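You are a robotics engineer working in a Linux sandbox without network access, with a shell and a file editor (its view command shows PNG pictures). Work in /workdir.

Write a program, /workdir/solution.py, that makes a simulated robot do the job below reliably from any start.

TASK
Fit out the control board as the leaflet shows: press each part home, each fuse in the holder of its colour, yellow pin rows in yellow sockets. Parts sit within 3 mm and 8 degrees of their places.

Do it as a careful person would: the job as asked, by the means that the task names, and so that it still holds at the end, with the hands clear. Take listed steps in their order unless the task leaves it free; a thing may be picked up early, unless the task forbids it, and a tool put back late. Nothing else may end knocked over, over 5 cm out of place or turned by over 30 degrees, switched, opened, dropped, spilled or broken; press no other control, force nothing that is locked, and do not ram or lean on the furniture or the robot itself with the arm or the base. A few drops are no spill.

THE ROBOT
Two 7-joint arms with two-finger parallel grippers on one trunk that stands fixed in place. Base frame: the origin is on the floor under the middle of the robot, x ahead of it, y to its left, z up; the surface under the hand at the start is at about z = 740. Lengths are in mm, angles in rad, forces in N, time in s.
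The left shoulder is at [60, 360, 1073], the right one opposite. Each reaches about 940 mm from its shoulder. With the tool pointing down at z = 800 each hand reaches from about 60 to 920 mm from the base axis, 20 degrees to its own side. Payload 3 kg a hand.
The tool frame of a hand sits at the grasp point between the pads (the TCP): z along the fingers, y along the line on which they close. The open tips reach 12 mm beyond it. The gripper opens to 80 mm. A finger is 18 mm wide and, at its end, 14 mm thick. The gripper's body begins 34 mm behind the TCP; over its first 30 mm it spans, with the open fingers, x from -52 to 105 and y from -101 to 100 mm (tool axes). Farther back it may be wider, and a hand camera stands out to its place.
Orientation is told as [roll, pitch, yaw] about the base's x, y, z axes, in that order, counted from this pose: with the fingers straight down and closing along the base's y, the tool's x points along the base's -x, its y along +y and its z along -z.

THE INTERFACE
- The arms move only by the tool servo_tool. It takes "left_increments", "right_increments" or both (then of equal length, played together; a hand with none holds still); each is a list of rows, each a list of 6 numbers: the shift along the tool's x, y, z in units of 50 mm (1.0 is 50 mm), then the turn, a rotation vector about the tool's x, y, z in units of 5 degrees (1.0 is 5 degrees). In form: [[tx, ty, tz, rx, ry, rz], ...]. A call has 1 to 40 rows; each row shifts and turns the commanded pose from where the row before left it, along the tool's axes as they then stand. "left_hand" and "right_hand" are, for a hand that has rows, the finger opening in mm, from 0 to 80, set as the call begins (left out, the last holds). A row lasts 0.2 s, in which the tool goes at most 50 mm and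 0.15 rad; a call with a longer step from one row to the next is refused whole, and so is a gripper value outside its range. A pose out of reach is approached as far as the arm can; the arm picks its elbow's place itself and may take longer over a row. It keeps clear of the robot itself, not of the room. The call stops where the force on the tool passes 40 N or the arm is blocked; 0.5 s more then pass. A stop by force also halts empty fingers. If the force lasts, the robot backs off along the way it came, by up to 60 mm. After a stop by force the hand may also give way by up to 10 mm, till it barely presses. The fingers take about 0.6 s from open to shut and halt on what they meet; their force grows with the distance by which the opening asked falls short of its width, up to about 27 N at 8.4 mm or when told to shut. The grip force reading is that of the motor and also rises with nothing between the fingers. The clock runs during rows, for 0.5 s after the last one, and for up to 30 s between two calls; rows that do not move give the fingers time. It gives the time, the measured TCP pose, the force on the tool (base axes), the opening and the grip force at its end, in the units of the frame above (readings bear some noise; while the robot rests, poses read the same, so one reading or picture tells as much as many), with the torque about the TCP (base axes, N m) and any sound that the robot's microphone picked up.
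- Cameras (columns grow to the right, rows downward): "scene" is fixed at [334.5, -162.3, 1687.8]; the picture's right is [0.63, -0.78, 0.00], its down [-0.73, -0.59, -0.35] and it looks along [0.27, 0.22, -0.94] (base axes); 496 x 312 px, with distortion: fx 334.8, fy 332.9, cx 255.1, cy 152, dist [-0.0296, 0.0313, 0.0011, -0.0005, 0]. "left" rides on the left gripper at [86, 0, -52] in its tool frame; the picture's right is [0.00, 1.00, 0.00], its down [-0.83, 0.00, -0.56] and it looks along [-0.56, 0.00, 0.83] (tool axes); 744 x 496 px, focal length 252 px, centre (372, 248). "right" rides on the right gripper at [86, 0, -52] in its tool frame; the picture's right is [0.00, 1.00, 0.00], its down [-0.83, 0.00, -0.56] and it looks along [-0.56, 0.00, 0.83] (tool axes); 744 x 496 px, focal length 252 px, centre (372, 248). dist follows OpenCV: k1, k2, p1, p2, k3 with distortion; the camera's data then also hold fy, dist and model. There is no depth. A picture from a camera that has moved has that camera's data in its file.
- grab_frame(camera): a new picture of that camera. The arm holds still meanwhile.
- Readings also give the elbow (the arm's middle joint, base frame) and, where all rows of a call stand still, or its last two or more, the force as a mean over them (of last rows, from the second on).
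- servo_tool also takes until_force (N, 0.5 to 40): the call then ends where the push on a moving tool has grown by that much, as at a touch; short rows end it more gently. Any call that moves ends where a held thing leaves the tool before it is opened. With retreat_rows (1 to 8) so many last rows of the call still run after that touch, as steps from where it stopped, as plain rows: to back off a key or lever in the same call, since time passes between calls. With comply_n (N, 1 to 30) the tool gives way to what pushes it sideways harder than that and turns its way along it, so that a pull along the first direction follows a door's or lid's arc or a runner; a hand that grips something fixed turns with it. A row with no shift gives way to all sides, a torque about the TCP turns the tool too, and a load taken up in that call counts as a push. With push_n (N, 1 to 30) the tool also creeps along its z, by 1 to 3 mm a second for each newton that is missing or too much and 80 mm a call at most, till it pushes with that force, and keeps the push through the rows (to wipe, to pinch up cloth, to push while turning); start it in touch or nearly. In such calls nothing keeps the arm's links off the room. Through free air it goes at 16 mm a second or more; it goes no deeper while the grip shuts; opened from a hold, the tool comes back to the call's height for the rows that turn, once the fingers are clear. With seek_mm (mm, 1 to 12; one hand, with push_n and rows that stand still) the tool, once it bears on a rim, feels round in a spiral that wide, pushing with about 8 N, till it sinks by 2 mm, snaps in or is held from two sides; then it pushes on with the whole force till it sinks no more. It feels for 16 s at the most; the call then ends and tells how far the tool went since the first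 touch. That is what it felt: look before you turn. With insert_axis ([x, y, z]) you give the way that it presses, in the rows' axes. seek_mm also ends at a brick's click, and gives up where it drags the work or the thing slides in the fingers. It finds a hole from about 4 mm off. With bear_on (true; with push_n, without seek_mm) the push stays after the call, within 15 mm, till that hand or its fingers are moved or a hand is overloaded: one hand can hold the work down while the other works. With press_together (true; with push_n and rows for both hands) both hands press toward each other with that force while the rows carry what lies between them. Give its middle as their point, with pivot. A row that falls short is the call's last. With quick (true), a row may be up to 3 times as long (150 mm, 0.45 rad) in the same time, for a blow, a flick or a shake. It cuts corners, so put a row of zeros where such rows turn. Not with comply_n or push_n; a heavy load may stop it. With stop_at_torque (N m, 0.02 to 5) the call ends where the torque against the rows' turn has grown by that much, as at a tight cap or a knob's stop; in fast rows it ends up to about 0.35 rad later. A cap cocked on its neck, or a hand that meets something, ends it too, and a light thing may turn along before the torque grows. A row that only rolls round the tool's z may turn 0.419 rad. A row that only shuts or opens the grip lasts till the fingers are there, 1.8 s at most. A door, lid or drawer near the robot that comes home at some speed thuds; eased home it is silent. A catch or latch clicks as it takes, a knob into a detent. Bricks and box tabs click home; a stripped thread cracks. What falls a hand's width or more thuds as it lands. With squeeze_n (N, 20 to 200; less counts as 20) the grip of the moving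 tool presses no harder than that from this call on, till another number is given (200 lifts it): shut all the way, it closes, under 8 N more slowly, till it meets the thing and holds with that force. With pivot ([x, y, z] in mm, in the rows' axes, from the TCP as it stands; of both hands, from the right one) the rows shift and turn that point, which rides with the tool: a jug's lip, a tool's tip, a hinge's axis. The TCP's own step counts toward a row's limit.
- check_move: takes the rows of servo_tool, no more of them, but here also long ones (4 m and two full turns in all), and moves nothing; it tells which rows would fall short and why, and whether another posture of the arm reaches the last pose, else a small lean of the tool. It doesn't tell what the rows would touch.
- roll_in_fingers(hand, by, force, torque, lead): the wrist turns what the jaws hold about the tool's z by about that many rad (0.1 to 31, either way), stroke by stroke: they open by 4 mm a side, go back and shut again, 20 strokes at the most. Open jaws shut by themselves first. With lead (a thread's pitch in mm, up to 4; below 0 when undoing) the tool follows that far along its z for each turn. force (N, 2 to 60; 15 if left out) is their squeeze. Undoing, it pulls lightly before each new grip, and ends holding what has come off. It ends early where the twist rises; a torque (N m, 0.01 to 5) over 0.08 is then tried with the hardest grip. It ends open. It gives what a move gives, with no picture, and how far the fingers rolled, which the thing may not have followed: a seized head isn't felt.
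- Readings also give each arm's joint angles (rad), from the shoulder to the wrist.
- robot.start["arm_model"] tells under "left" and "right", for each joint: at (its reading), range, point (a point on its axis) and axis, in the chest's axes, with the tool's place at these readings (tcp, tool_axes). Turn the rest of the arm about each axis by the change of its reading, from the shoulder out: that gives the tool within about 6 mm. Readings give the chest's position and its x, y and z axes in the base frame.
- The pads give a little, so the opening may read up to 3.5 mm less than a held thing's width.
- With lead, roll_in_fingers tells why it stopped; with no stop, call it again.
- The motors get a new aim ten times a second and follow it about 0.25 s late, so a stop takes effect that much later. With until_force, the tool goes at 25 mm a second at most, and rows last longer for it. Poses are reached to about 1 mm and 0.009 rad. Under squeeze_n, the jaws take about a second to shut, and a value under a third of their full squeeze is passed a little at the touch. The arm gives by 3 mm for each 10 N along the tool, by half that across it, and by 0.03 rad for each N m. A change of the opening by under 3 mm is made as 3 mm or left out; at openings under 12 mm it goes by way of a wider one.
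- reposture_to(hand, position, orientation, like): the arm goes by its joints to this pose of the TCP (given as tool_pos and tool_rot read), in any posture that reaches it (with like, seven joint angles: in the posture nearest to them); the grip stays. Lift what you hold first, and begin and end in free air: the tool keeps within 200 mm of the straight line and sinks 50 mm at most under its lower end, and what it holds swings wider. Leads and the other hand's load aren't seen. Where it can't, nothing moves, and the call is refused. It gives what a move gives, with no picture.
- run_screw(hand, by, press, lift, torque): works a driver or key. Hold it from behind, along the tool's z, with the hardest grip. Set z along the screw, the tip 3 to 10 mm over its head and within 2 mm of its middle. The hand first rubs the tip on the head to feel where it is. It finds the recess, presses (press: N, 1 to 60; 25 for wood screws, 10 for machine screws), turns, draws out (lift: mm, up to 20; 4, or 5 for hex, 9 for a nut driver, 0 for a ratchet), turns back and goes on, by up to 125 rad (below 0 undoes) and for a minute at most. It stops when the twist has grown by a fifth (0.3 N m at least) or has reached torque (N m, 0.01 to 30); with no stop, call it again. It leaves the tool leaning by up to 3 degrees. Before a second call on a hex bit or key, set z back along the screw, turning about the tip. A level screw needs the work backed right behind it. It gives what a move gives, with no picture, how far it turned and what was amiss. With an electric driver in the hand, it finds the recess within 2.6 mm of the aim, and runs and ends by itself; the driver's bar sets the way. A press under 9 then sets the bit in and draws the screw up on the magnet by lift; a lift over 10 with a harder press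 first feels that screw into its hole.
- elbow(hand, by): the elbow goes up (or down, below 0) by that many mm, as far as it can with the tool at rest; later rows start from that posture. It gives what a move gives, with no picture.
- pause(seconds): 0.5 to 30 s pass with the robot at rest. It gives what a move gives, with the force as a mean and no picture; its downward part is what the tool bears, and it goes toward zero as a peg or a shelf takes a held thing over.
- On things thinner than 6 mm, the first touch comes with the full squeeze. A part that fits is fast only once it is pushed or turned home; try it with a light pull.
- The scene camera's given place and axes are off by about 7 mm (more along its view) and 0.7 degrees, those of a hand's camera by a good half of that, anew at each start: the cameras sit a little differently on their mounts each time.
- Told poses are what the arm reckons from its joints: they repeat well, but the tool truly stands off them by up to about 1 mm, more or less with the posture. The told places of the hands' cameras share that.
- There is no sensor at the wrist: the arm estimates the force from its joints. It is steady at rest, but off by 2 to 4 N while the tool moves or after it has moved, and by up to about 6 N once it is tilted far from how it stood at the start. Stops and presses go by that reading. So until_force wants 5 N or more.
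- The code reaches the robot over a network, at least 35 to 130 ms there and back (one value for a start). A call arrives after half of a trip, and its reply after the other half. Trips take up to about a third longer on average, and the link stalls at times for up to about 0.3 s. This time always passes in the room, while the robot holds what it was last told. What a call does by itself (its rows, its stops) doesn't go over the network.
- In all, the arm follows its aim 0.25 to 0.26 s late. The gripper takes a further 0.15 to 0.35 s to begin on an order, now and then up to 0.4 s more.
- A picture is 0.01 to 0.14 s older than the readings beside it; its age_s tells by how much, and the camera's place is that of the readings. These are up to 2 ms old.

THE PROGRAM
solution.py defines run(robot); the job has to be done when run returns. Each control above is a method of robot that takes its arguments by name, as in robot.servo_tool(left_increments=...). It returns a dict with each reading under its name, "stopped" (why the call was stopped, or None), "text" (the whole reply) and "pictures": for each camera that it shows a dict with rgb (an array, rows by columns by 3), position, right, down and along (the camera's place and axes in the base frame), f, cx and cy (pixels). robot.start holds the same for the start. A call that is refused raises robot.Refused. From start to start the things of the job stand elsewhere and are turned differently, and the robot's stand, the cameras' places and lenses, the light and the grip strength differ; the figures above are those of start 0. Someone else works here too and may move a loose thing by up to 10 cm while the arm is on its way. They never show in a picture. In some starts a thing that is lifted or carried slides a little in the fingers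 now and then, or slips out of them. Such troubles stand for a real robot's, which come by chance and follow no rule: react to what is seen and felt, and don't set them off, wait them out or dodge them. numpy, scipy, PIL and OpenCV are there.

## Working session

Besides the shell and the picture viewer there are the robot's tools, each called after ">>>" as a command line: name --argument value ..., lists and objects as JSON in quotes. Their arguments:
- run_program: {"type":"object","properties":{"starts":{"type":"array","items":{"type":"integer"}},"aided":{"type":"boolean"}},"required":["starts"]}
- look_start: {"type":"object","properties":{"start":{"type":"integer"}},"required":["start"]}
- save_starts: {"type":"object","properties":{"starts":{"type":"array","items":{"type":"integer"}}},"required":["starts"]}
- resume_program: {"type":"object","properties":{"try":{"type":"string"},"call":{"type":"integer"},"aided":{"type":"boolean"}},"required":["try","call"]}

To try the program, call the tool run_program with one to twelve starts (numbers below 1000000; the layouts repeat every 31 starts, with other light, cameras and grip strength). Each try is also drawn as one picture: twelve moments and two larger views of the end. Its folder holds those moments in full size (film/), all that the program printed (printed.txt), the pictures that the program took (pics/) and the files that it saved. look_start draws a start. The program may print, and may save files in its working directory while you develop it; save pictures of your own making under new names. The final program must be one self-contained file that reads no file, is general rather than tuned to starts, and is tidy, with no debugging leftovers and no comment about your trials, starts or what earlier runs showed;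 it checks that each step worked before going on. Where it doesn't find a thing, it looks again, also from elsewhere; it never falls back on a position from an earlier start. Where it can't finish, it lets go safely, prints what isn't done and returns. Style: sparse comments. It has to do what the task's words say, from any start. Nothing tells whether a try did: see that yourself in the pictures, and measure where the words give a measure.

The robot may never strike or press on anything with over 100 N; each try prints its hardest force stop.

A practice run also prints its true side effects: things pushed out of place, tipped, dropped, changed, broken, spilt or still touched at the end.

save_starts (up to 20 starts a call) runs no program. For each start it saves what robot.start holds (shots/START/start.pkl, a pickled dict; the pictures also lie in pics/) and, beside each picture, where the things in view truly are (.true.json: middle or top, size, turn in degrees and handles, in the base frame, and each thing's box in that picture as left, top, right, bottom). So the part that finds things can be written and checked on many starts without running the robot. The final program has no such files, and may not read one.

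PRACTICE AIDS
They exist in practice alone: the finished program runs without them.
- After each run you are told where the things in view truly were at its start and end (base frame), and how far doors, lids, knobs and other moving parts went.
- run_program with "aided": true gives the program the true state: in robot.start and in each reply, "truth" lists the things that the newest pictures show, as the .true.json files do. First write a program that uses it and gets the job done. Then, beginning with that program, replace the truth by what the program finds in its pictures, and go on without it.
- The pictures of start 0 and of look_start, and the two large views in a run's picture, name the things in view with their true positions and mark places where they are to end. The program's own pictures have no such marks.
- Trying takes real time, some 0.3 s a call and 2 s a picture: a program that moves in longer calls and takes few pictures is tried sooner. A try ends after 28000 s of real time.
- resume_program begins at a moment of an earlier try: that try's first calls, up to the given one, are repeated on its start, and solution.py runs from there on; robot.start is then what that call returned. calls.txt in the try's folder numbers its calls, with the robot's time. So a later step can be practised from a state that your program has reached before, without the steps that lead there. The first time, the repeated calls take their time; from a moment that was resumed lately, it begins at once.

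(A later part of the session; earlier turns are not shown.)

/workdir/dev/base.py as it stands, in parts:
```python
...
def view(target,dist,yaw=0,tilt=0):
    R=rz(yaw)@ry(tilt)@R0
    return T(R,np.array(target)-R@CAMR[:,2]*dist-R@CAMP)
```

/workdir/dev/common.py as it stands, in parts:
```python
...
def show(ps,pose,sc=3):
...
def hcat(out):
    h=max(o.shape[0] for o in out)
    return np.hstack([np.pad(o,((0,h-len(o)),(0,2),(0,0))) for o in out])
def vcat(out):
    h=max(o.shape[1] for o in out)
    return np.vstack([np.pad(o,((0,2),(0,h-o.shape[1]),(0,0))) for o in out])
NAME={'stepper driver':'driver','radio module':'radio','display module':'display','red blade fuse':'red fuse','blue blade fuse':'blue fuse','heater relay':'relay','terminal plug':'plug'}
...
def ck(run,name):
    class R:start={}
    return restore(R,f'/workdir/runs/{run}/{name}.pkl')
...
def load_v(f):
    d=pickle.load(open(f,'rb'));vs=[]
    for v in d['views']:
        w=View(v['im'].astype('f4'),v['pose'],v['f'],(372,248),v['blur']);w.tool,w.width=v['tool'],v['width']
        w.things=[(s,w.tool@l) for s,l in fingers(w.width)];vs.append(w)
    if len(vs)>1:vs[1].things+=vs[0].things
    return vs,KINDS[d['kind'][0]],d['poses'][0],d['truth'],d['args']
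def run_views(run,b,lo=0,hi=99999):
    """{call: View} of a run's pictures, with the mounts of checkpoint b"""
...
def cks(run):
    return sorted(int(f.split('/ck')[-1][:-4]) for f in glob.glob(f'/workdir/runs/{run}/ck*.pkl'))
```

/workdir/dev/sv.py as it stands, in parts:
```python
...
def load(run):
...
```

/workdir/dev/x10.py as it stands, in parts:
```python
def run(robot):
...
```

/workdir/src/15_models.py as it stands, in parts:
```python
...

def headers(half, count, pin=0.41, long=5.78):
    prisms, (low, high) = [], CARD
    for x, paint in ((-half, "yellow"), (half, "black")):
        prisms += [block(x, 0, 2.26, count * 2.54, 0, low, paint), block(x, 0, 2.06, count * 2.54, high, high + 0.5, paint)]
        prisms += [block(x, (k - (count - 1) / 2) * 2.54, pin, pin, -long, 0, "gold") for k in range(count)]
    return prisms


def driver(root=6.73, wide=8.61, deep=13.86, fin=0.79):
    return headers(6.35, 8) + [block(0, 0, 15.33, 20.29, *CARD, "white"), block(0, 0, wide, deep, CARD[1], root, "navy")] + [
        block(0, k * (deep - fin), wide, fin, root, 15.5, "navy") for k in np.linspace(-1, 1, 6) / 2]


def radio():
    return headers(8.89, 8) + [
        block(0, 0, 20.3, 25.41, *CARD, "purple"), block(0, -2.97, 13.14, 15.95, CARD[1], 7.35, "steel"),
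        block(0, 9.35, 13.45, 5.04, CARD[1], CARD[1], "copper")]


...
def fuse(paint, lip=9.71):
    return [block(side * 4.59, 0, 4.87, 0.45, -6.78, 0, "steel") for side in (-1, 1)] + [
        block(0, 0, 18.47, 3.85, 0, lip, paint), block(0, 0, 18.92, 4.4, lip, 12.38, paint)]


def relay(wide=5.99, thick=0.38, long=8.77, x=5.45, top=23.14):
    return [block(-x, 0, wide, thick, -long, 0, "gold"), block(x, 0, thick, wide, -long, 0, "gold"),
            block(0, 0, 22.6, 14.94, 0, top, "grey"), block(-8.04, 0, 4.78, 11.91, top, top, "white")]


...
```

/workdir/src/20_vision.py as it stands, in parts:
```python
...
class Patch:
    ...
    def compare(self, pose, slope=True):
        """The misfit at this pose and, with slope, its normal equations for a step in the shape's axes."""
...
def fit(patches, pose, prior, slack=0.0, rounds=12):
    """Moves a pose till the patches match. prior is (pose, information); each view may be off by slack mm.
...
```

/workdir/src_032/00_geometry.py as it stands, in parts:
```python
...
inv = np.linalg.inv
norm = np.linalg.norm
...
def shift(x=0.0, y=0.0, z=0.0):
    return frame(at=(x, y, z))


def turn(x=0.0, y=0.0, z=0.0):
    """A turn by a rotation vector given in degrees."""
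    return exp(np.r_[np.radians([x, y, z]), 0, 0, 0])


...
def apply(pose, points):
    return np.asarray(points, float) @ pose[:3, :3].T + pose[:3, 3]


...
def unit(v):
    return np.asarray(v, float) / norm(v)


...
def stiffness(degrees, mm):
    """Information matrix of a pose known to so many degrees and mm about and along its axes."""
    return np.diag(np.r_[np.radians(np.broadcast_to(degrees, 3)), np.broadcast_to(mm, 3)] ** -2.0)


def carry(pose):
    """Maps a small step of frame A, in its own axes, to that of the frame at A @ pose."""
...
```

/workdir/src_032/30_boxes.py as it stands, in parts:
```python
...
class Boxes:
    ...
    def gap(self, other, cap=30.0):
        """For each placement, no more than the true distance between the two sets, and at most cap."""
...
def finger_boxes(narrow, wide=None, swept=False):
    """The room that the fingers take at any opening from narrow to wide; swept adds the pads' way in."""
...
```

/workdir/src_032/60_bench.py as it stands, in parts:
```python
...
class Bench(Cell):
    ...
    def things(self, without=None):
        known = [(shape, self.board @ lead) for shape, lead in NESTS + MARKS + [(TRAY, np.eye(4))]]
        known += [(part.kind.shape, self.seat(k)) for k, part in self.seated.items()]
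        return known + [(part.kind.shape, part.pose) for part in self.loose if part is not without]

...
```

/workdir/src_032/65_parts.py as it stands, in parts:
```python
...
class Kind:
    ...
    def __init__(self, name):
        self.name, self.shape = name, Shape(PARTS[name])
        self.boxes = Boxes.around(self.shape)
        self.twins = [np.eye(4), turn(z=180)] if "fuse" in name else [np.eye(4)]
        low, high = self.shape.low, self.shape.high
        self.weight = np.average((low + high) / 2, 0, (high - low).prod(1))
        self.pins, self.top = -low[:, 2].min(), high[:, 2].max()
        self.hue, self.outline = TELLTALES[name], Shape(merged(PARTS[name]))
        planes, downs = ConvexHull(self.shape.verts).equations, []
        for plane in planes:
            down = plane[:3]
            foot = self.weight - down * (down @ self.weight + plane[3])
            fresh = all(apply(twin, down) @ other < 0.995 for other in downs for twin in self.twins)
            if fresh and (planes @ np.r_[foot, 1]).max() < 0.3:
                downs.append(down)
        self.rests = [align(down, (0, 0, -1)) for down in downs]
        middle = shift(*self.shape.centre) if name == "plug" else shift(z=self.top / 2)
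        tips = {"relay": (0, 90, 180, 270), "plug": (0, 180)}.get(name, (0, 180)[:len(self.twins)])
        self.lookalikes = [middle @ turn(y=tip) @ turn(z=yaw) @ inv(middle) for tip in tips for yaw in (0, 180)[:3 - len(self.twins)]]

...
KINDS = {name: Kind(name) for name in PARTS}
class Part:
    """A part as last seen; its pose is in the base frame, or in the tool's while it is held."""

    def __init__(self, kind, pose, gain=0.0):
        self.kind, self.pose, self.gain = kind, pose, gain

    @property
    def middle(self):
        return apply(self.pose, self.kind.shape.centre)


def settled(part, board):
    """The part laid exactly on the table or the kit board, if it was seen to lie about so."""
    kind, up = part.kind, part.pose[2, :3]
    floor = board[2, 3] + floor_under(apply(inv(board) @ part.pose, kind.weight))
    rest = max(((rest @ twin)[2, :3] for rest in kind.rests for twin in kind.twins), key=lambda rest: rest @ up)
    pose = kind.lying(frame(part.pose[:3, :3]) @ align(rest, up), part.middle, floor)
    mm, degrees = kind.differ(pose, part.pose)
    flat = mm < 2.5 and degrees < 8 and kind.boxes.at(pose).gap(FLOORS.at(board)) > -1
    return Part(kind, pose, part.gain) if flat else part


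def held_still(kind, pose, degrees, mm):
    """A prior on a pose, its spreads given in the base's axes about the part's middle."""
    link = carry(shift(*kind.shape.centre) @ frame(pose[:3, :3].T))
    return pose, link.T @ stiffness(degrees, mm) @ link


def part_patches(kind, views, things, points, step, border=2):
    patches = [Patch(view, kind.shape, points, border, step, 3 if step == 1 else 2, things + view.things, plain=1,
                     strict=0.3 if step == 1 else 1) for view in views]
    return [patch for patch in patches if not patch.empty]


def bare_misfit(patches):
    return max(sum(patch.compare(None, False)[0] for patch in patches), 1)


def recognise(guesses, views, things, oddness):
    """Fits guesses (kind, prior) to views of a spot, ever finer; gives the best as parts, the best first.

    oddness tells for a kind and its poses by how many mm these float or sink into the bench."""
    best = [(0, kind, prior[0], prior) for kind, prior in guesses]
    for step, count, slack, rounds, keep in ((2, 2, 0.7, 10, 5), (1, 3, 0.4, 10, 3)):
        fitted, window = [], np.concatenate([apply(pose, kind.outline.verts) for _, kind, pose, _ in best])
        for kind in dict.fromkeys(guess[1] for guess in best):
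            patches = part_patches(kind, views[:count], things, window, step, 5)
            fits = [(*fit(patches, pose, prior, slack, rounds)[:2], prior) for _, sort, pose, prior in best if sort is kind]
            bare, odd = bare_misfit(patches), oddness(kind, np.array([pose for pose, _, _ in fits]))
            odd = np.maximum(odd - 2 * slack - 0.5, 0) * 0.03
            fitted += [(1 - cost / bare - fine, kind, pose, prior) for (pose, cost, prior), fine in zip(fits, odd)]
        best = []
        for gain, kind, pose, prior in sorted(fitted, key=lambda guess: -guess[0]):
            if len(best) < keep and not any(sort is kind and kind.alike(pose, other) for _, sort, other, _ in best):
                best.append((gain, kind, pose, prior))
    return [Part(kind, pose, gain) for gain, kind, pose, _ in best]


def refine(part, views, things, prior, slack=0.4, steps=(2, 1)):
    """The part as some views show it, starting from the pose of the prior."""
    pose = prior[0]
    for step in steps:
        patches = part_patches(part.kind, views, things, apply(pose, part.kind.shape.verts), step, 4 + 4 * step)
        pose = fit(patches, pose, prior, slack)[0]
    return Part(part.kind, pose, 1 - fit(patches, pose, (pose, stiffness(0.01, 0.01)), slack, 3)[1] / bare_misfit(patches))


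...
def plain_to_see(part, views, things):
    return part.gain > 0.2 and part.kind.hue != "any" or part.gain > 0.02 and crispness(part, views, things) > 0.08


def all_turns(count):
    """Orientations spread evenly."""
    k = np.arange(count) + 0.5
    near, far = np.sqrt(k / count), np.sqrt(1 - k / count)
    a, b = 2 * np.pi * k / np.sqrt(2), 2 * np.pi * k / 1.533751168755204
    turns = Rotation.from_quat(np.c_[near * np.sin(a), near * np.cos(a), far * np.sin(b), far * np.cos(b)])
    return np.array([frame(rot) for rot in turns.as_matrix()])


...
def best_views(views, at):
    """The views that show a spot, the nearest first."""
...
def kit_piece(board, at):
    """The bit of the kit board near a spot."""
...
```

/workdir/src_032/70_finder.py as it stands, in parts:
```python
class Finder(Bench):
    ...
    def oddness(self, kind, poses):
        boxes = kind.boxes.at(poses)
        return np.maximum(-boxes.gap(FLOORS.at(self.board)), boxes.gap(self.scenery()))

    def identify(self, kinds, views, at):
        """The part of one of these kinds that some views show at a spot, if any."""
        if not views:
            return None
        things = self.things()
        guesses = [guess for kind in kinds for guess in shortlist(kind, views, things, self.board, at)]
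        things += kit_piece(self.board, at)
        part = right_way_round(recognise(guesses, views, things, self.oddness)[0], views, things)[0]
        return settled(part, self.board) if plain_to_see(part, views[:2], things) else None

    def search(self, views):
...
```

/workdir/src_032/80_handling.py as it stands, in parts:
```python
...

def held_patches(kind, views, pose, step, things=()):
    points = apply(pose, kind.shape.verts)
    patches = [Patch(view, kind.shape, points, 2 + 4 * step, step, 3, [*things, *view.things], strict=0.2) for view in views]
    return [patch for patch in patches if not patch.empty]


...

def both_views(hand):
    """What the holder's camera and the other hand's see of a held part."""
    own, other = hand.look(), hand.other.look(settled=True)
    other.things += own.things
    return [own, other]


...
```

View /workdir/v/a.png

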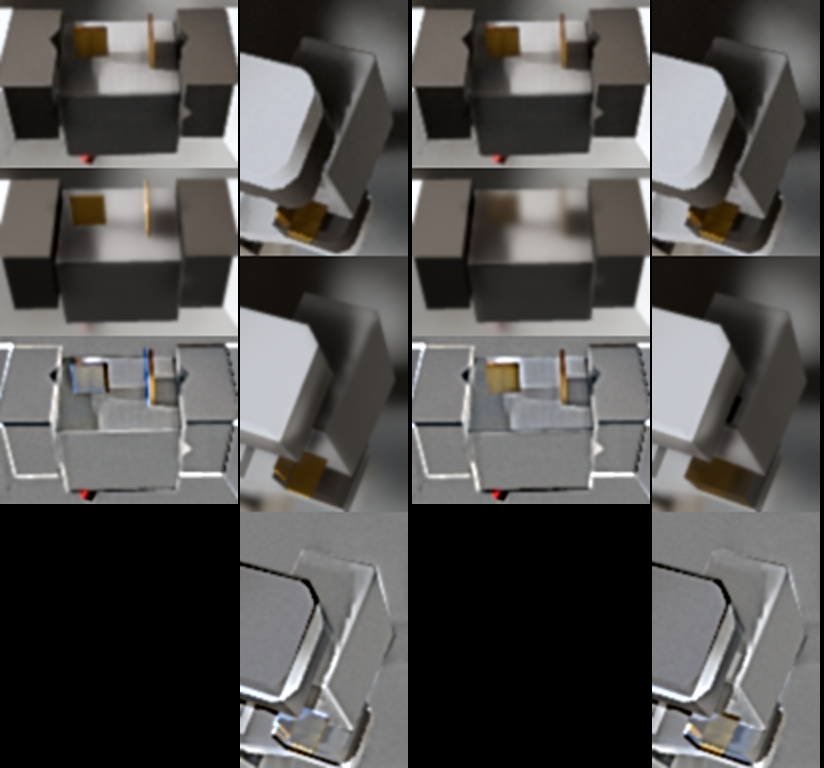

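```bash
cd /workdir && python3 - <<'E'
p='/workdir/src/65_parts.py';s=open(p).read()
s=s.replace('''    """A part as last seen; its pose is in the base frame, or in the tool's while it is held."""

    def __init__(self, kind, pose, gain=0.0):
        self.kind, self.pose, self.gain = kind, pose, gain
''','''    """A part as last seen; its pose is in the base frame, or in the tool's while it is held.

    lead is the misfit by which this pose has beaten those that look like it."""

    def __init__(self, kind, pose, lead=0.0):
        self.kind, self.pose, self.lead = kind, pose, lead

    def at(self, pose):
        return Part(self.kind, pose, self.lead)
''')
s=s.replace("return Part(kind, pose, part.gain) if flat else part","return part.at(pose) if flat else part")
a=s.index("def refine(");b=s.index("def all_turns(")
s=s[:a]+'''def refine(part, views, things, prior, slack=0.4):
    """The part as some views show it, starting from the pose of the prior."""
    pose = prior[0]
    for step in (2, 1):
        patches = part_patches(part.kind, views, things, apply(pose, part.kind.shape.verts), step, 4 + 4 * step)
        pose = fit(patches, pose, prior, slack)[0]
    return part.at(pose)


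def right_way_round(part, views, things, oddness, slack):
    """The part, or the same with its pins elsewhere or its rows swapped, whichever the views favour."""
    kind = part.kind
    poses = part.pose @ kind.lookalikes
    odd = oddness(kind, poses)
    poses = poses[odd < odd[0] + 3]
    patches = part_patches(kind, views, things, apply(shift(*part.middle), [(0, 0, 0)]).repeat(1, 0) if 0 else
                           np.concatenate([apply(pose, kind.outline.verts) for pose in poses]), 1, 6)
    fits = [fit(patches, pose, held_still(kind, pose, 2, 0.8), slack, 6) for pose in poses]
    costs = np.array([cost for _, cost, _ in fits] + [fits[0][1] + 1000])
    costs[0] -= part.lead / 2
    best, second = np.argsort(costs)[:2]
    return Part(kind, fits[best][0] if best else part.pose, costs[second] - costs[best])


def sharpness(patches, pose):
    """By what share the misfit grows, at the least, when the shape is drawn 1.5 mm aside in every view."""
    here = sum(patch.compare(pose, False)[0] for patch in patches)
    aside = [sum(patch.compare(shift(*patch.view.pose[:3, axis] * way) @ pose, False)[0] for patch in patches)
             for axis in (0, 1) for way in (1.5, -1.5)]
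    return min(aside) / max(here, 1) - 1


def plainness(part, views, things):
    """How well views bear out a part: its sharpness, and the share of the misfit that it takes away."""
    patches = part_patches(part.kind, views, things, apply(part.pose, part.kind.shape.verts), 1, 8)
    pose = fit(patches, part.pose, held_still(part.kind, part.pose, 0.5, 0.3), 0, 4)[0]
    return sharpness(patches, pose), 1 - sum(patch.compare(pose, False)[0] for patch in patches) / bare_misfit(patches)


'''+s[b:]
s=s.replace('''apply(shift(*part.middle), [(0, 0, 0)]).repeat(1, 0) if 0 else
                           np.concatenate''','np.concatenate')
s=s.replace("self.lookalikes = [middle @ turn(y=tip) @ turn(z=yaw) @ inv(middle) for tip in tips for yaw in (0, 180)[:3 - len(self.twins)]]","self.lookalikes = np.array([middle @ turn(y=tip) @ turn(z=yaw) @ inv(middle)\n                                    for tip in tips for yaw in (0, 180)[:3 - len(self.twins)]])")
s=s.replace("    return [Part(kind, pose, gain) for gain, kind, pose, _ in best]","    return Part(*best[0][1:3])")
s=s.replace("gives the best as parts, the best first.","gives the best as a part.")
open(p,'w').write(s)

p='/workdir/src/80_handling.py';s=open(p).read()
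a=s.index("def held_patches(");b=s.index("def both_views(")
s=s[:a]+'''def grip_prior(part, views, degrees, mm):
    """A prior on a held part that may be so far off about and along the tool's axes; one view tells no depth."""
    tool, spring = views[0].tool, stiffness(degrees, mm)
    if len(views) == 1:
        sight = unit(part.middle - apply(inv(tool), views[0].pose[:3, 3]))
        spring[3:, 3:] += np.outer(sight, sight) / 0.2 ** 2
    link = carry(inv(part.pose) @ shift(*part.middle))
    return tool @ part.pose, link.T @ spring @ link


def refit_held(part, views, degrees, mm):
    """A held part as some views show it, the holder's first, if it sits about as it did."""
    seen = refine(part, views, [], grip_prior(part, views, degrees, mm), 0.15 * (len(views) - 1))
    return part.at(inv(views[0].tool) @ seen.pose)


def measure_held(part, views):
    """The same where it may have slid or swung between the fingers, or be the other way round."""
    kind, tool, middle = part.kind, views[0].tool, shift(*part.middle)
    poses = [tool @ middle @ shift(x, 0, z) @ turn(y=tilt) @ inv(middle) @ part.pose
             for x, z in ((0, 0), (0, 5), (5, 0), (-5, 0), (0, -5)) for tilt in (0, -18, 18, -36, 36)]
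    prior, first = grip_prior(part, views, (4, 15, 4), (4, 0.6, 4)), [tool @ refit_held(part, views, (1, 3, 1), (2, 0.4, 2)).pose]
    for step, keep in ((3, 4), (2, 2), (1, 1)):
        patches = part_patches(kind, views, [], np.concatenate([apply(pose, kind.outline.verts) for pose in poses + first]), step, 6)
        fits = sorted((fit(patches, pose, prior, 0.15, 8) for pose in poses + first * (step < 3)), key=lambda found: found[1])
        poses = [pose for pose, _, _ in fits[:keep]]
    pads = finger_boxes(views[0].width + 2).at(tool)
    seen = right_way_round(part.at(poses[0]), views, [], lambda kind, poses: -kind.boxes.at(poses).gap(pads, 0), 0.15)
    return refit_held(seen.at(inv(tool) @ seen.pose), views, (1, 3, 1), (2, 0.4, 2))


'''+s[b:]
open(p,'w').write(s)
E
cat > dev/t_held.py <<'E'
exec(open('/workdir/dev/common.py').read())
import collections
def one(f):
    vs,kind,pose,t,args=load_v(f);rng=np.random.default_rng(int(f.split('/')[-1][1:5]));tool=vs[0].tool;t0=time.time()
    part=Part(kind,inv(tool)@pose,100);m=shift(*part.middle);out=[]
    for size in(0,1):
        d=rng.uniform(-1,1,3)*(5,5,25)*size
        seen=measure_held(part.at(m@shift(d[0],0,d[1])@turn(y=d[2])@inv(m)@part.pose),vs);p=tool@seen.pose
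        e=t['centre']-apply(p,kind.shape.centre);dt=t['tilt']-np.degrees(np.arccos(p[2,2]));dy=(t['yaw']-np.degrees(np.arctan2(p[1,0],p[0,0]))+90*(3-len(kind.twins)))%(180*(3-len(kind.twins)))-90*(3-len(kind.twins))
        out.append((norm(e),dt,dy,seen.lead,*plainness(seen.at(p),vs,[])))
    return f.split('/')[-2][9:]+':'+f.split('/')[-1][1:5],kind.name,np.array(out),time.time()-t0
c=collections.Counter();fs=[]
for f in sorted(glob.glob(f'/workdir/runs/{sys.argv[1]}_*/v*_gauge.pkl')):
    k=pickle.load(open(f,'rb'))['kind'][0];run=f.split('/')[-2];c[k,run]+=1
    if c[k,run]<=2:fs.append(f)
with Pool(2) as p:res=sorted(p.map(one,fs),key=lambda r:r[1])
for k in KINDS:
    a=np.array([r[2] for r in res if r[1]==k]);print(k,len(a),'median',np.median(abs(a[:,0]),0),'min lead/sharp/gain',a[:,0,3:].min(0))
for r in res:
    if (abs(r[2][:,:2])>(1.8,4)).any() or (abs(r[2][:,2])>100).any():print(r[0],r[1],*r[2].round(2))
print(np.mean([r[3] for r in res])/2)
E
export OMP_NUM_THREADS=1; time python3 dev/t_held.py 032
```

```text
driver 16 median [  0.64   0.39   0.71 737.12   0.61   0.47] min lead/sharp/gain [ 1.44 -0.11 -0.09]
radio 12 median [   0.78    0.65    0.41 1050.      0.51    0.49] min lead/sharp/gain [603.4    0.34   0.38]
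red fuse 13 median [  0.8    0.78   0.47 434.23   0.29   0.56] min lead/sharp/gain [138.61   0.16   0.46]
blue fuse 15 median [  0.88   0.9    0.46 400.7    0.35   0.54] min lead/sharp/gain [159.8    0.12   0.3 ]
relay 12 median [   0.91    0.95    0.65 1050.      0.34    0.3 ] min lead/sharp/gain [505.35   0.09   0.03]
display 10 median [  0.64   0.26   0.48 395.37   0.78   0.63] min lead/sharp/gain [157.54   0.3    0.43]
plug 16 median [  0.69   0.76   0.76 585.98   0.34   0.48] min lead/sharp/gain [132.28   0.12   0.25]
14:1092 blue fuse [  0.42   4.8   -0.43 491.83   0.35   0.58] [  0.43   4.97  -0.44 482.75   0.35   0.58]
3:0210 driver [ 2.25 -0.61  0.93  1.44  0.08  0.  ] [  1.46  -1.31   1.85 255.47   0.02  -0.07]
0:0671 red fuse [  1.9   -0.54  -0.72 471.24   0.29   0.5 ] [  2.26  -0.17  -1.06 500.19   0.24   0.49]
5:0453 red fuse [  0.65  -0.25  -0.09 269.67   0.33   0.53] [  0.87  -5.78   0.95 247.77   0.25   0.48]
0:1733 relay [   1.1    -1.04    0.04 2532.4     0.41    0.45] [ 7.42 87.23 -1.63 57.96  0.02  0.19]
17:1555 relay [   0.59    1.98   -0.1  1493.05    0.2     0.13] [  5.01 -83.13 -32.99 106.01   0.14   0.02]
1.6912957341112989
real	2m41.836s
user	5m15.851s
sys	0m1.373s
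```

```bash
cd /workdir && cat > /tmp/d.py <<'E'
exec(open('/workdir/dev/common.py').read())
out=[]
for f in sys.argv[1:]:
    vs,kind,pose,t,args=load_v(glob.glob(f'/workdir/runs/{f}*.pkl')[0])
    ps=part_patches(kind,vs,[],apply(pose,kind.shape.verts),1,8)
    print(args[-1],[round(q.compare(pose,False)[0]) for q in ps],[round(q.compare(None,False)[0]) for q in ps],plainness(Part(kind,pose),vs,[]))
    out.append(show(ps,pose,2))
cv2.imwrite('/workdir/v/a.png',hcat(out))
E
python3 /tmp/d.py 032_start3/v0210_g 032_start7/v0273_h 032_start7/v0778_h 032_start6/v0684_h 032_start10/v0361_h
```

```text
0.05123407143872272 [7189, 4677] [4581, 6042] (0.04267888613280402, -0.08485653883307154)
-0.15392455002191552 [3266] [3355] (-0.11112220675544726, 0.034375845151750406)
-0.2524331555545074 [1570] [1368] (0.08268791488199989, -0.13110722208971937)
-0.037925500854152805 [3639] [3428] (-0.07312676977846111, -0.033967368011707855)
-0.08970803411488526 [3980] [5429] (0.1104164484269825, 0.35639337475633626)
```

View /workdir/v/a.png

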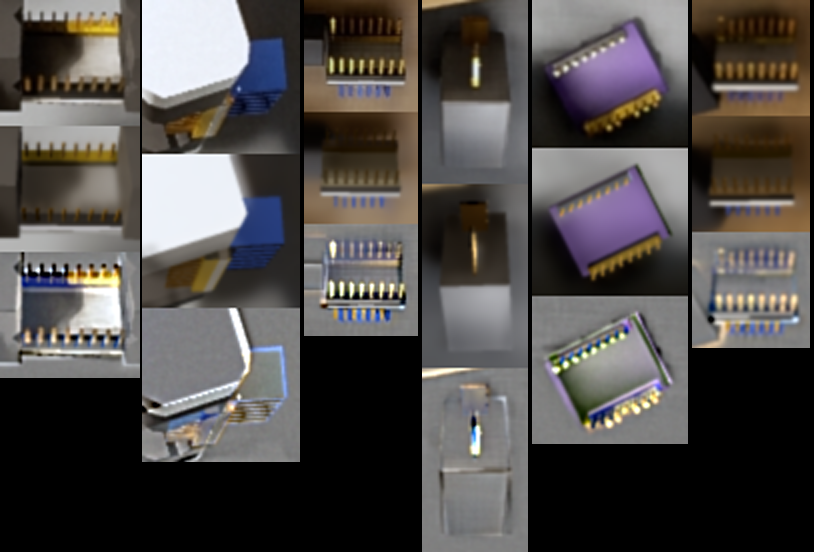

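```bash
cd /workdir && python3 - <<'E'
p='/workdir/src/70_finder.py';s=open(p).read()
s=s.replace('''        part = right_way_round(recognise(guesses, views, things, self.oddness)[0], views, things)[0]
        return settled(part, self.board) if plain_to_see(part, views[:2], things) else None
''','''        part = right_way_round(recognise(guesses, views, things, self.oddness), views[:3], things, self.oddness, 0.3)
        part.score = plainness(part, views[:2], things)
        return settled(part, self.board), part.score
''')
open(p,'w').write(s)
E
cat > dev/t_id2.py <<'E'
exec(open('/workdir/dev/common.py').read())
def err(t,part):
    kind,p=part.kind,part.pose;h=90*(3-len(kind.twins))
    return norm(t['centre']-part.middle),t['tilt']-np.degrees(np.arccos(p[2,2].clip(-1,1))),(t['yaw']-np.degrees(np.arctan2(p[1,0],p[0,0]))+h)%(2*h)-h
def one(run):
    n0,n1=cks(run)[:2];b=ck(run,f'ck{n1}');vs=list(run_views(run,b,n0,n1).values());s=run.split('start')[1];out=[]
    loose=b.loose;T=[t for t in json.load(open(f'/workdir/shots/{s}/pics/000_scene.true.json')) if t['name'] in NAME]
    for old in loose:
        t=min(T,key=lambda t:norm(t['centre']-old.middle));at=old.middle+(2,-2,0);b.loose=[p for p in loose if p is not old]
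        part,score=b.identify([k for k in KINDS.values() if k.hue==old.kind.hue],best_views(vs,at),at)
        e=err(t,part);bad=part.kind.name!=NAME[t['name']] or e[0]>2.5 or abs(e[1])>8 or abs(e[2])>8
        out.append((s,part.kind.name,bad,np.round(e,1),np.round(err(t,old),1),round(part.lead),np.round(score,2)))
        if len(out)%3==0:
            at=at+(0,45,0)
            if all(norm(at-p.middle)>30 for p in loose):
                b.loose=loose;p2,sc=b.identify([old.kind],best_views(vs,at),at);out.append((s,'none '+old.kind.name,True,np.round(sc,2)))
    return out
with Pool(2) as p:res=sum(p.map(one,[f'032_start{s}' for s in (0,3,5,6,7,10,14,17)]),[])
for k in KINDS:
    a=np.array([[r[3][0],r[5],*r[6]] for r in res if r[1]==k and not r[2]]);print(k,len(a),np.median(a,0),a.min(0))
for r in res:
    if r[2]:print(*r)
E
python3 -c "
import json;d=json.load(open('/workdir/shots/3/pics/000_scene.true.json'));print(type(d),str(d)[:300])"; export OMP_NUM_THREADS=1; time python3 dev/t_id2.py
```

```text
<class 'dict'> {'time_s': 0.0, 'things': [{'name': 'stepper driver', 'centre': [713.0, 263.0, 761.0], 'size': [15.0, 20.0, 22.0], 'yaw': -44.0, 'tilt': 105, 'foot_top_z': [751.0, 771.0], 'box': [152, 212, 162, 224]}, {'name': 'stepper driver', 'centre': [838.0, 33.0, 750.0], 'size': [15.0, 20.0, 22.0], 'yaw': -2.0multiprocessing.pool.RemoteTraceback: 
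"""
Traceback (most recent call last):
  File "/workdir/dev/t_id2.py", line 7, in one
    loose=b.loose;T=[t for t in json.load(open(f'/workdir/shots/{s}/pics/000_scene.true.json')) if t['name'] in NAME]
                                                                                                   ~^^^^^^^^
TypeError: string indices must be integers, not 'str'
"""

The above exception was the direct cause of the following exception:

Traceback (most recent call last):
  File "/workdir/dev/t_id2.py", line 18, in <module>
    with Pool(2) as p:res=sum(p.map(one,[f'032_start{s}' for s in (0,3,5,6,7,10,14,17)]),[])
                              ~~~~~^^^^^^^^^^^^^^^^^^^^^^^^^^^^^^^^^^^^^^^^^^^^^^^^^^^^^
TypeError: string indices must be integers, not 'str'

real	0m4.721s
user	0m6.286s
sys	0m0.630s
```

```bash
cd /workdir && sed -i "s/T=\[t for t in json.load(open(f'\/workdir\/shots\/{s}\/pics\/000_scene.true.json')) if t\['name'\] in NAME\]/T=[t for f in glob.glob(f'\/workdir\/shots\/{s}\/pics\/*.true.json') for t in json.load(open(f))['things'] if t['name'] in NAME]/" dev/t_id2.py; export OMP_NUM_THREADS=1; time python3 dev/t_id2.py
```

```text
driver 29 [   0.7  1000.      0.73    0.54] [ 0.3  44.   -0.08  0.08]
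radio 6 [   0.9  1000.      0.99    0.73] [   0.4  1000.      0.68    0.51]
red fuse 7 [   0.8  1000.      0.96    0.84] [  0.5  544.     0.34   0.69]
blue fuse 8 [  0.7  984.     1.     0.81] [  0.4  254.     0.45   0.77]
relay 5 [  1.1  491.     0.71   0.58] [  0.5  148.     0.45   0.47]
display 8 [  0.65 699.     1.6    0.66] [  0.2  129.     0.83   0.47]
plug 23 [   0.9  1000.      0.79    0.86] [  0.2  383.     0.15   0.63]
0 none blue fuse True [0.03 0.01]
0 red fuse True [ 6.1 -6.  -0.2] [ 5.6 -6.  -0.8] 1000 [0.26 0.76]
0 none driver True [-0.11 -3.21]
0 none plug True [ 0.07 -1.08]
0 none relay True [0.2  0.29]
3 none blue fuse True [ 0.   -0.04]
3 none plug True [0. 0.]
3 blue fuse True [ 4.4  0.4 19.2] [ 1.6 -0.6 -1. ] 255 [0.05 0.3 ]
3 none driver True [ 0.01 -0.  ]
3 radio True [ 2.2 12.  -1.3] [ 0.9 -1.3  0.1] 1000 [0.07 0.1 ]
3 none radio True [ 0.02 -0.95]
3 none driver True [-0.07 -0.58]
5 none plug True [ 0.32 -0.06]
5 none driver True [-0.05 -1.6 ]
5 none radio True [ 0.04 -0.56]
5 none driver True [ -0.02 -17.61]
5 relay True [   9.     0.  -179.8] [   9.     0.  -179.4] 121 [0.41 0.76]
6 none radio True [ 0.1  -0.92]
6 none plug True [-0.06 -4.4 ]
6 driver True [  0.6  -1.5 179.8] [ 0.5 -0.1 -0.2] 44 [0.5 0.3]
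6 none driver True [ -0.01 -16.41]
6 none relay True [ 0.12 -0.07]
7 none plug True [ 0.04 -0.1 ]
7 none plug True [ 0.01 -1.96]
7 driver True [  1.   -1.5 179.5] [ 1.  -0.1 -0.5] 682 [0.37 0.41]
7 none driver True [ 0.   -0.27]
7 none driver True [ 0.03 -1.81]
7 radio True [60.3  0.  30.1] [61.   0.  30.1] 975 [ 0.27 -0.07]
7 none radio True [-0.05 -2.18]
7 relay True [  0.4   0.  -77.5] [   0.4    0.  -107.9] 929 [1.33 0.41]
10 none plug True [  -0.01 -270.97]
10 none red fuse True [-0.06 -0.08]
10 none radio True [-0.01 -1.01]
10 none driver True [-0.04 -0.61]
10 none display True [-0.05 -1.93]
14 none plug True [ 0.1 -0.4]
14 none driver True [ 0.1  -0.28]
14 none display True [-0.03 -1.52]
14 none relay True [-0.   -0.79]
17 plug True [ 1.   2.3 20. ] [ 1.   0.  24.9] 1000 [1.42 0.85]
17 none blue fuse True [-0.02 -0.21]
17 none driver True [-0.01 -0.12]
17 none red fuse True [ 0.04 -0.35]
17 none driver True [ 0.01 -0.08]
17 none driver True [  0.   -10.12]
17 relay True [  9.1   0.  179.4] [  9.1   0.  179.2] 11 [0.54 0.68]
real	6m15.769s
user	11m41.027s
sys	0m33.143s
```

```bash
cd /workdir && cat > dev/t_id3.py <<'E'
exec(open('/workdir/dev/t_id2.py').read().split('def one')[0])
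def one(a):
    s,name=a;run=f'032_start{s}'
    n0,n1=cks(run)[:2];b=ck(run,f'ck{n1}');vs=list(run_views(run,b,n0,n1).values());loose=b.loose;out=[]
    T=[t for f in glob.glob(f'/workdir/shots/{s}/pics/*.true.json') for t in json.load(open(f))['things'] if t['name'] in NAME]
    for old in loose:
        if old.kind.name!=name:continue
        t=min(T,key=lambda t:norm(t['centre']-old.middle));at=old.middle+(2,-2,0);b.loose=[p for p in loose if p is not old]
        bv=best_views(vs,at);part,score=b.identify([old.kind],bv,at);e=err(t,part)
        if e[0]>2.5 or abs(e[1])>8 or abs(e[2])>8 or min(score)<.15:
            ps=part_patches(part.kind,bv[:3],b.things()+kit_piece(b.board,at),apply(part.pose,part.kind.shape.verts),1,8)
            print(s,name,np.round(e,1),np.round(score,2),[round(norm(v.pose[:3,3]-at)) for v in bv[:3]],[[round(q.compare(p,False)[0]) for q in ps] for p in (part.pose,old.pose,None)])
            out.append(show(ps,part.pose,2))
    return out
with Pool(2) as p:res=sum(p.map(one,[a.split(':') for a in sys.argv[1:]],1),[])
cv2.imwrite('/workdir/v/a.png',vcat([hcat(res[i:i+3]) for i in range(0,len(res),3)]))
E
export OMP_NUM_THREADS=1; python3 dev/t_id3.py 7:driver 6:driver '3:blue fuse' 3:radio '0:red fuse' 7:radio
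```

```text
6 driver [  0.6  -1.5 179.8] [0.5 0.3] [77, 95, 110] [[11119, 3871, 2435], [10824, 3912, 1983], [12727, 5975, 3741]]
0 red fuse [ 6.1 -6.  -0.1] [0.25 0.76] [117, 127, 137] [[1298, 1145, 2282], [1362, 1352, 2457], [5637, 4718, 1633]]
7 radio [60.3  0.  30.1] [ 0.27 -0.07] [150, 167, 176] [[1952, 1268, 1530], [1997, 1247, 1806], [2943, 17, 2916]]
7 driver [  1.   -1.5 179.7] [0.37 0.41] [66, 119, 123] [[25987, 2009, 2787], [22174, 2928, 3507], [34813, 4107, 5319]]
3 radio [ 2.2 12.  -1.3] [0.07 0.1 ] [81, 105, 113] [[17664, 3411, 9057], [15070, 2809, 7340], [16877, 3400, 13444]]
```

View /workdir/v/a.png

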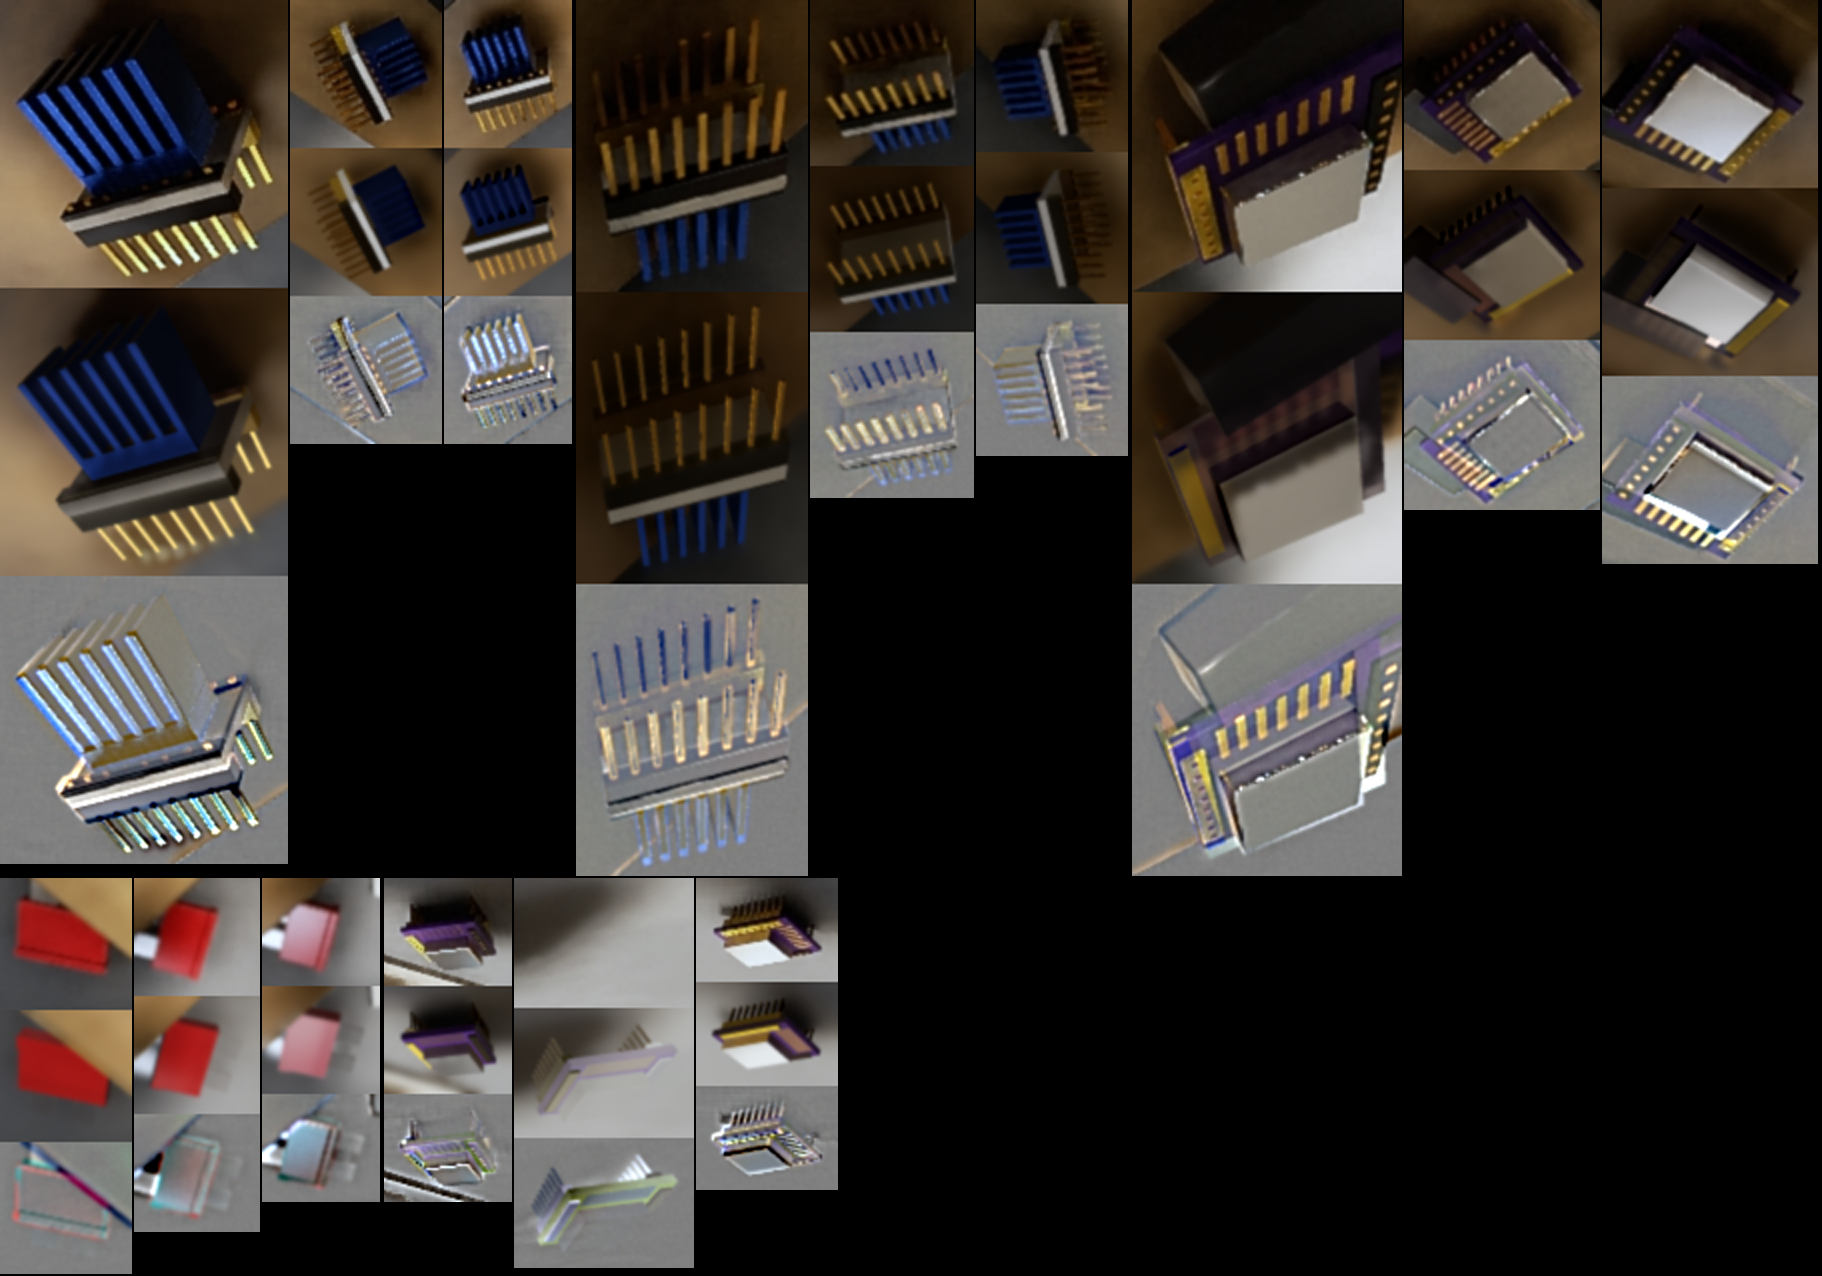

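```bash
cd /workdir && sed -i 's/pin=0.41/pin=0.55/; s/fin=0.79/fin=0.98/; s/wide=8.61/wide=8.8/; s/thick=0.38/thick=0.55/; s/4.87, 0.45,/4.95, 0.55,/; s/18.92, 4.4,/18.92, 4.6,/; s/CARD\[1\], 7.35, "steel"/CARD[1], 7.1, "steel"/' src/15_models.py && python3 - <<'E'
p='/workdir/src/65_parts.py';s=open(p).read()
a=s.index("def right_way_round(");b=s.index("def sharpness(")
s=s[:a]+'''def right_way_round(part, views, things, oddness):
    """The part, or the same with its pins elsewhere or its rows swapped, whichever the views favour."""
    kind, odd = part.kind, oddness(part.kind, part.pose @ part.kind.lookalikes)
    likes = kind.lookalikes[odd < odd[0] + 3]
    costs = np.r_[-part.lead / 2, np.zeros(len(likes) - 1)]
    for patch in part_patches(kind, views, things, np.concatenate([apply(part.pose @ like, kind.outline.verts) for like in likes]), 1, 6):
        tries = []
        for _ in range(2):
            like = likes[1 + np.argmin(tries[0][1:]) if tries and len(likes) > 1 else 0]
            body = fit([patch], part.pose @ like, held_still(kind, part.pose @ like, 2, 0.8), 0, 8)[0] @ inv(like)
            tries.append([patch.compare(body @ like, False)[0] for like in likes])
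        costs += np.min(tries, 0)
    best = costs.argmin()
    return Part(kind, part.pose @ likes[best], np.delete(costs, best).min(initial=costs[best] + 1000) - costs[best])


'''+s[b:]
old=s[s.index("    for step, count, slack, rounds, keep in"):s.index("        fitted, window = []")]
s=s.replace(old,'''    for step, count, slack, rounds, keep in ((2, 2, 0.7, 10, 4), (2, 3, 0.7, 10, 4), (1, 3, 0.4, 10, 1)):
        if (step, count) == (2, 3):
            _, kind, pose, _ = best[0]
            middle = shift(*kind.shape.centre)
            poses = [pose @ middle @ turn(*way) @ inv(middle) for way in np.r_[np.eye(3), -np.eye(3)] * 12]
            best += [(0, kind, pose, held_still(kind, pose, 15, 4)) for pose in poses]
''')
open(p,'w').write(s)
p='/workdir/src/80_handling.py';s=open(p).read()
s=s.replace(".gap(pads, 0), 0.15)",".gap(pads, 0))");open(p,'w').write(s)
p='/workdir/src/70_finder.py';s=open(p).read()
s=s.replace("self.oddness, 0.3)\n","self.oddness)\n        part = refine(part, views[:3], things, held_still(part.kind, part.pose, 1, 0.7))\n");open(p,'w').write(s)
E
sed -i 's/if len(out)%3==0:/if len(out)%3==0 and old.kind.hue in("any","green"):/' dev/t_id2.py
export OMP_NUM_THREADS=1; time python3 dev/t_id2.py
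```

```text
driver 28 [  0.7  993.     0.87   0.57] [  0.2  193.     0.39   0.31]
radio 7 [   1.1  1000.      0.97    0.73] [   0.6  1000.      0.25    0.21]
red fuse 8 [   0.95 1000.      0.96    0.81] [  0.7  422.     0.33   0.69]
blue fuse 8 [  0.8  925.     1.02   0.81] [  0.6  227.     0.46   0.78]
relay 5 [  1.   609.     0.68   0.58] [  0.4  143.     0.48   0.48]
display 8 [  0.6  716.5    1.66   0.66] [  0.2  146.     0.84   0.47]
plug 23 [   0.8  1000.      0.86    0.86] [  0.2  318.     0.15   0.63]
0 none relay True [0.09 0.22]
3 blue fuse True [5.2 6.5 7.5] [ 1.6 -0.6 -1. ] 463 [0.08 0.31]
3 blue fuse True [  8.1 -60.2  87.4] [ 1.3 -0.1 -0.3] 1000 [0.03 0.22]
3 none relay True [-0.01 -0.22]
5 none plug True [ 0.37 -0.03]
5 none plug True [0. 0.]
5 relay True [   9.     0.  -179.9] [   9.     0.  -179.4] 110 [0.35 0.76]
6 driver True [  0.7  -1.1 179.8] [ 0.5 -0.1 -0.2] 312 [0.53 0.34]
6 none relay True [ 0.02 -0.24]
7 none plug True [ 0.13 -0.05]
7 none plug True [-0.03 -1.19]
7 driver True [  0.9  -1.1 179.9] [ 1.  -0.1 -0.5] 387 [0.54 0.47]
7 radio True [60.6  0.  30. ] [61.   0.  30.1] 846 [ 0.24 -0.14]
7 relay True [  0.4   0.  -87.1] [   0.4    0.  -107.9] 963 [1.37 0.42]
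10 none plug True [  -0.01 -250.86]
14 none plug True [ 0.13 -0.31]
17 plug True [ 0.9  2.3 20. ] [ 1.   0.  24.9] 1000 [1.43 0.85]
17 relay True [  9.    0.  179.5] [  9.1   0.  179.2] 162 [0.53 0.68]
17 none relay True [-0.03 -0.82]
real	5m25.351s
user	10m11.019s
sys	0m27.246s
```

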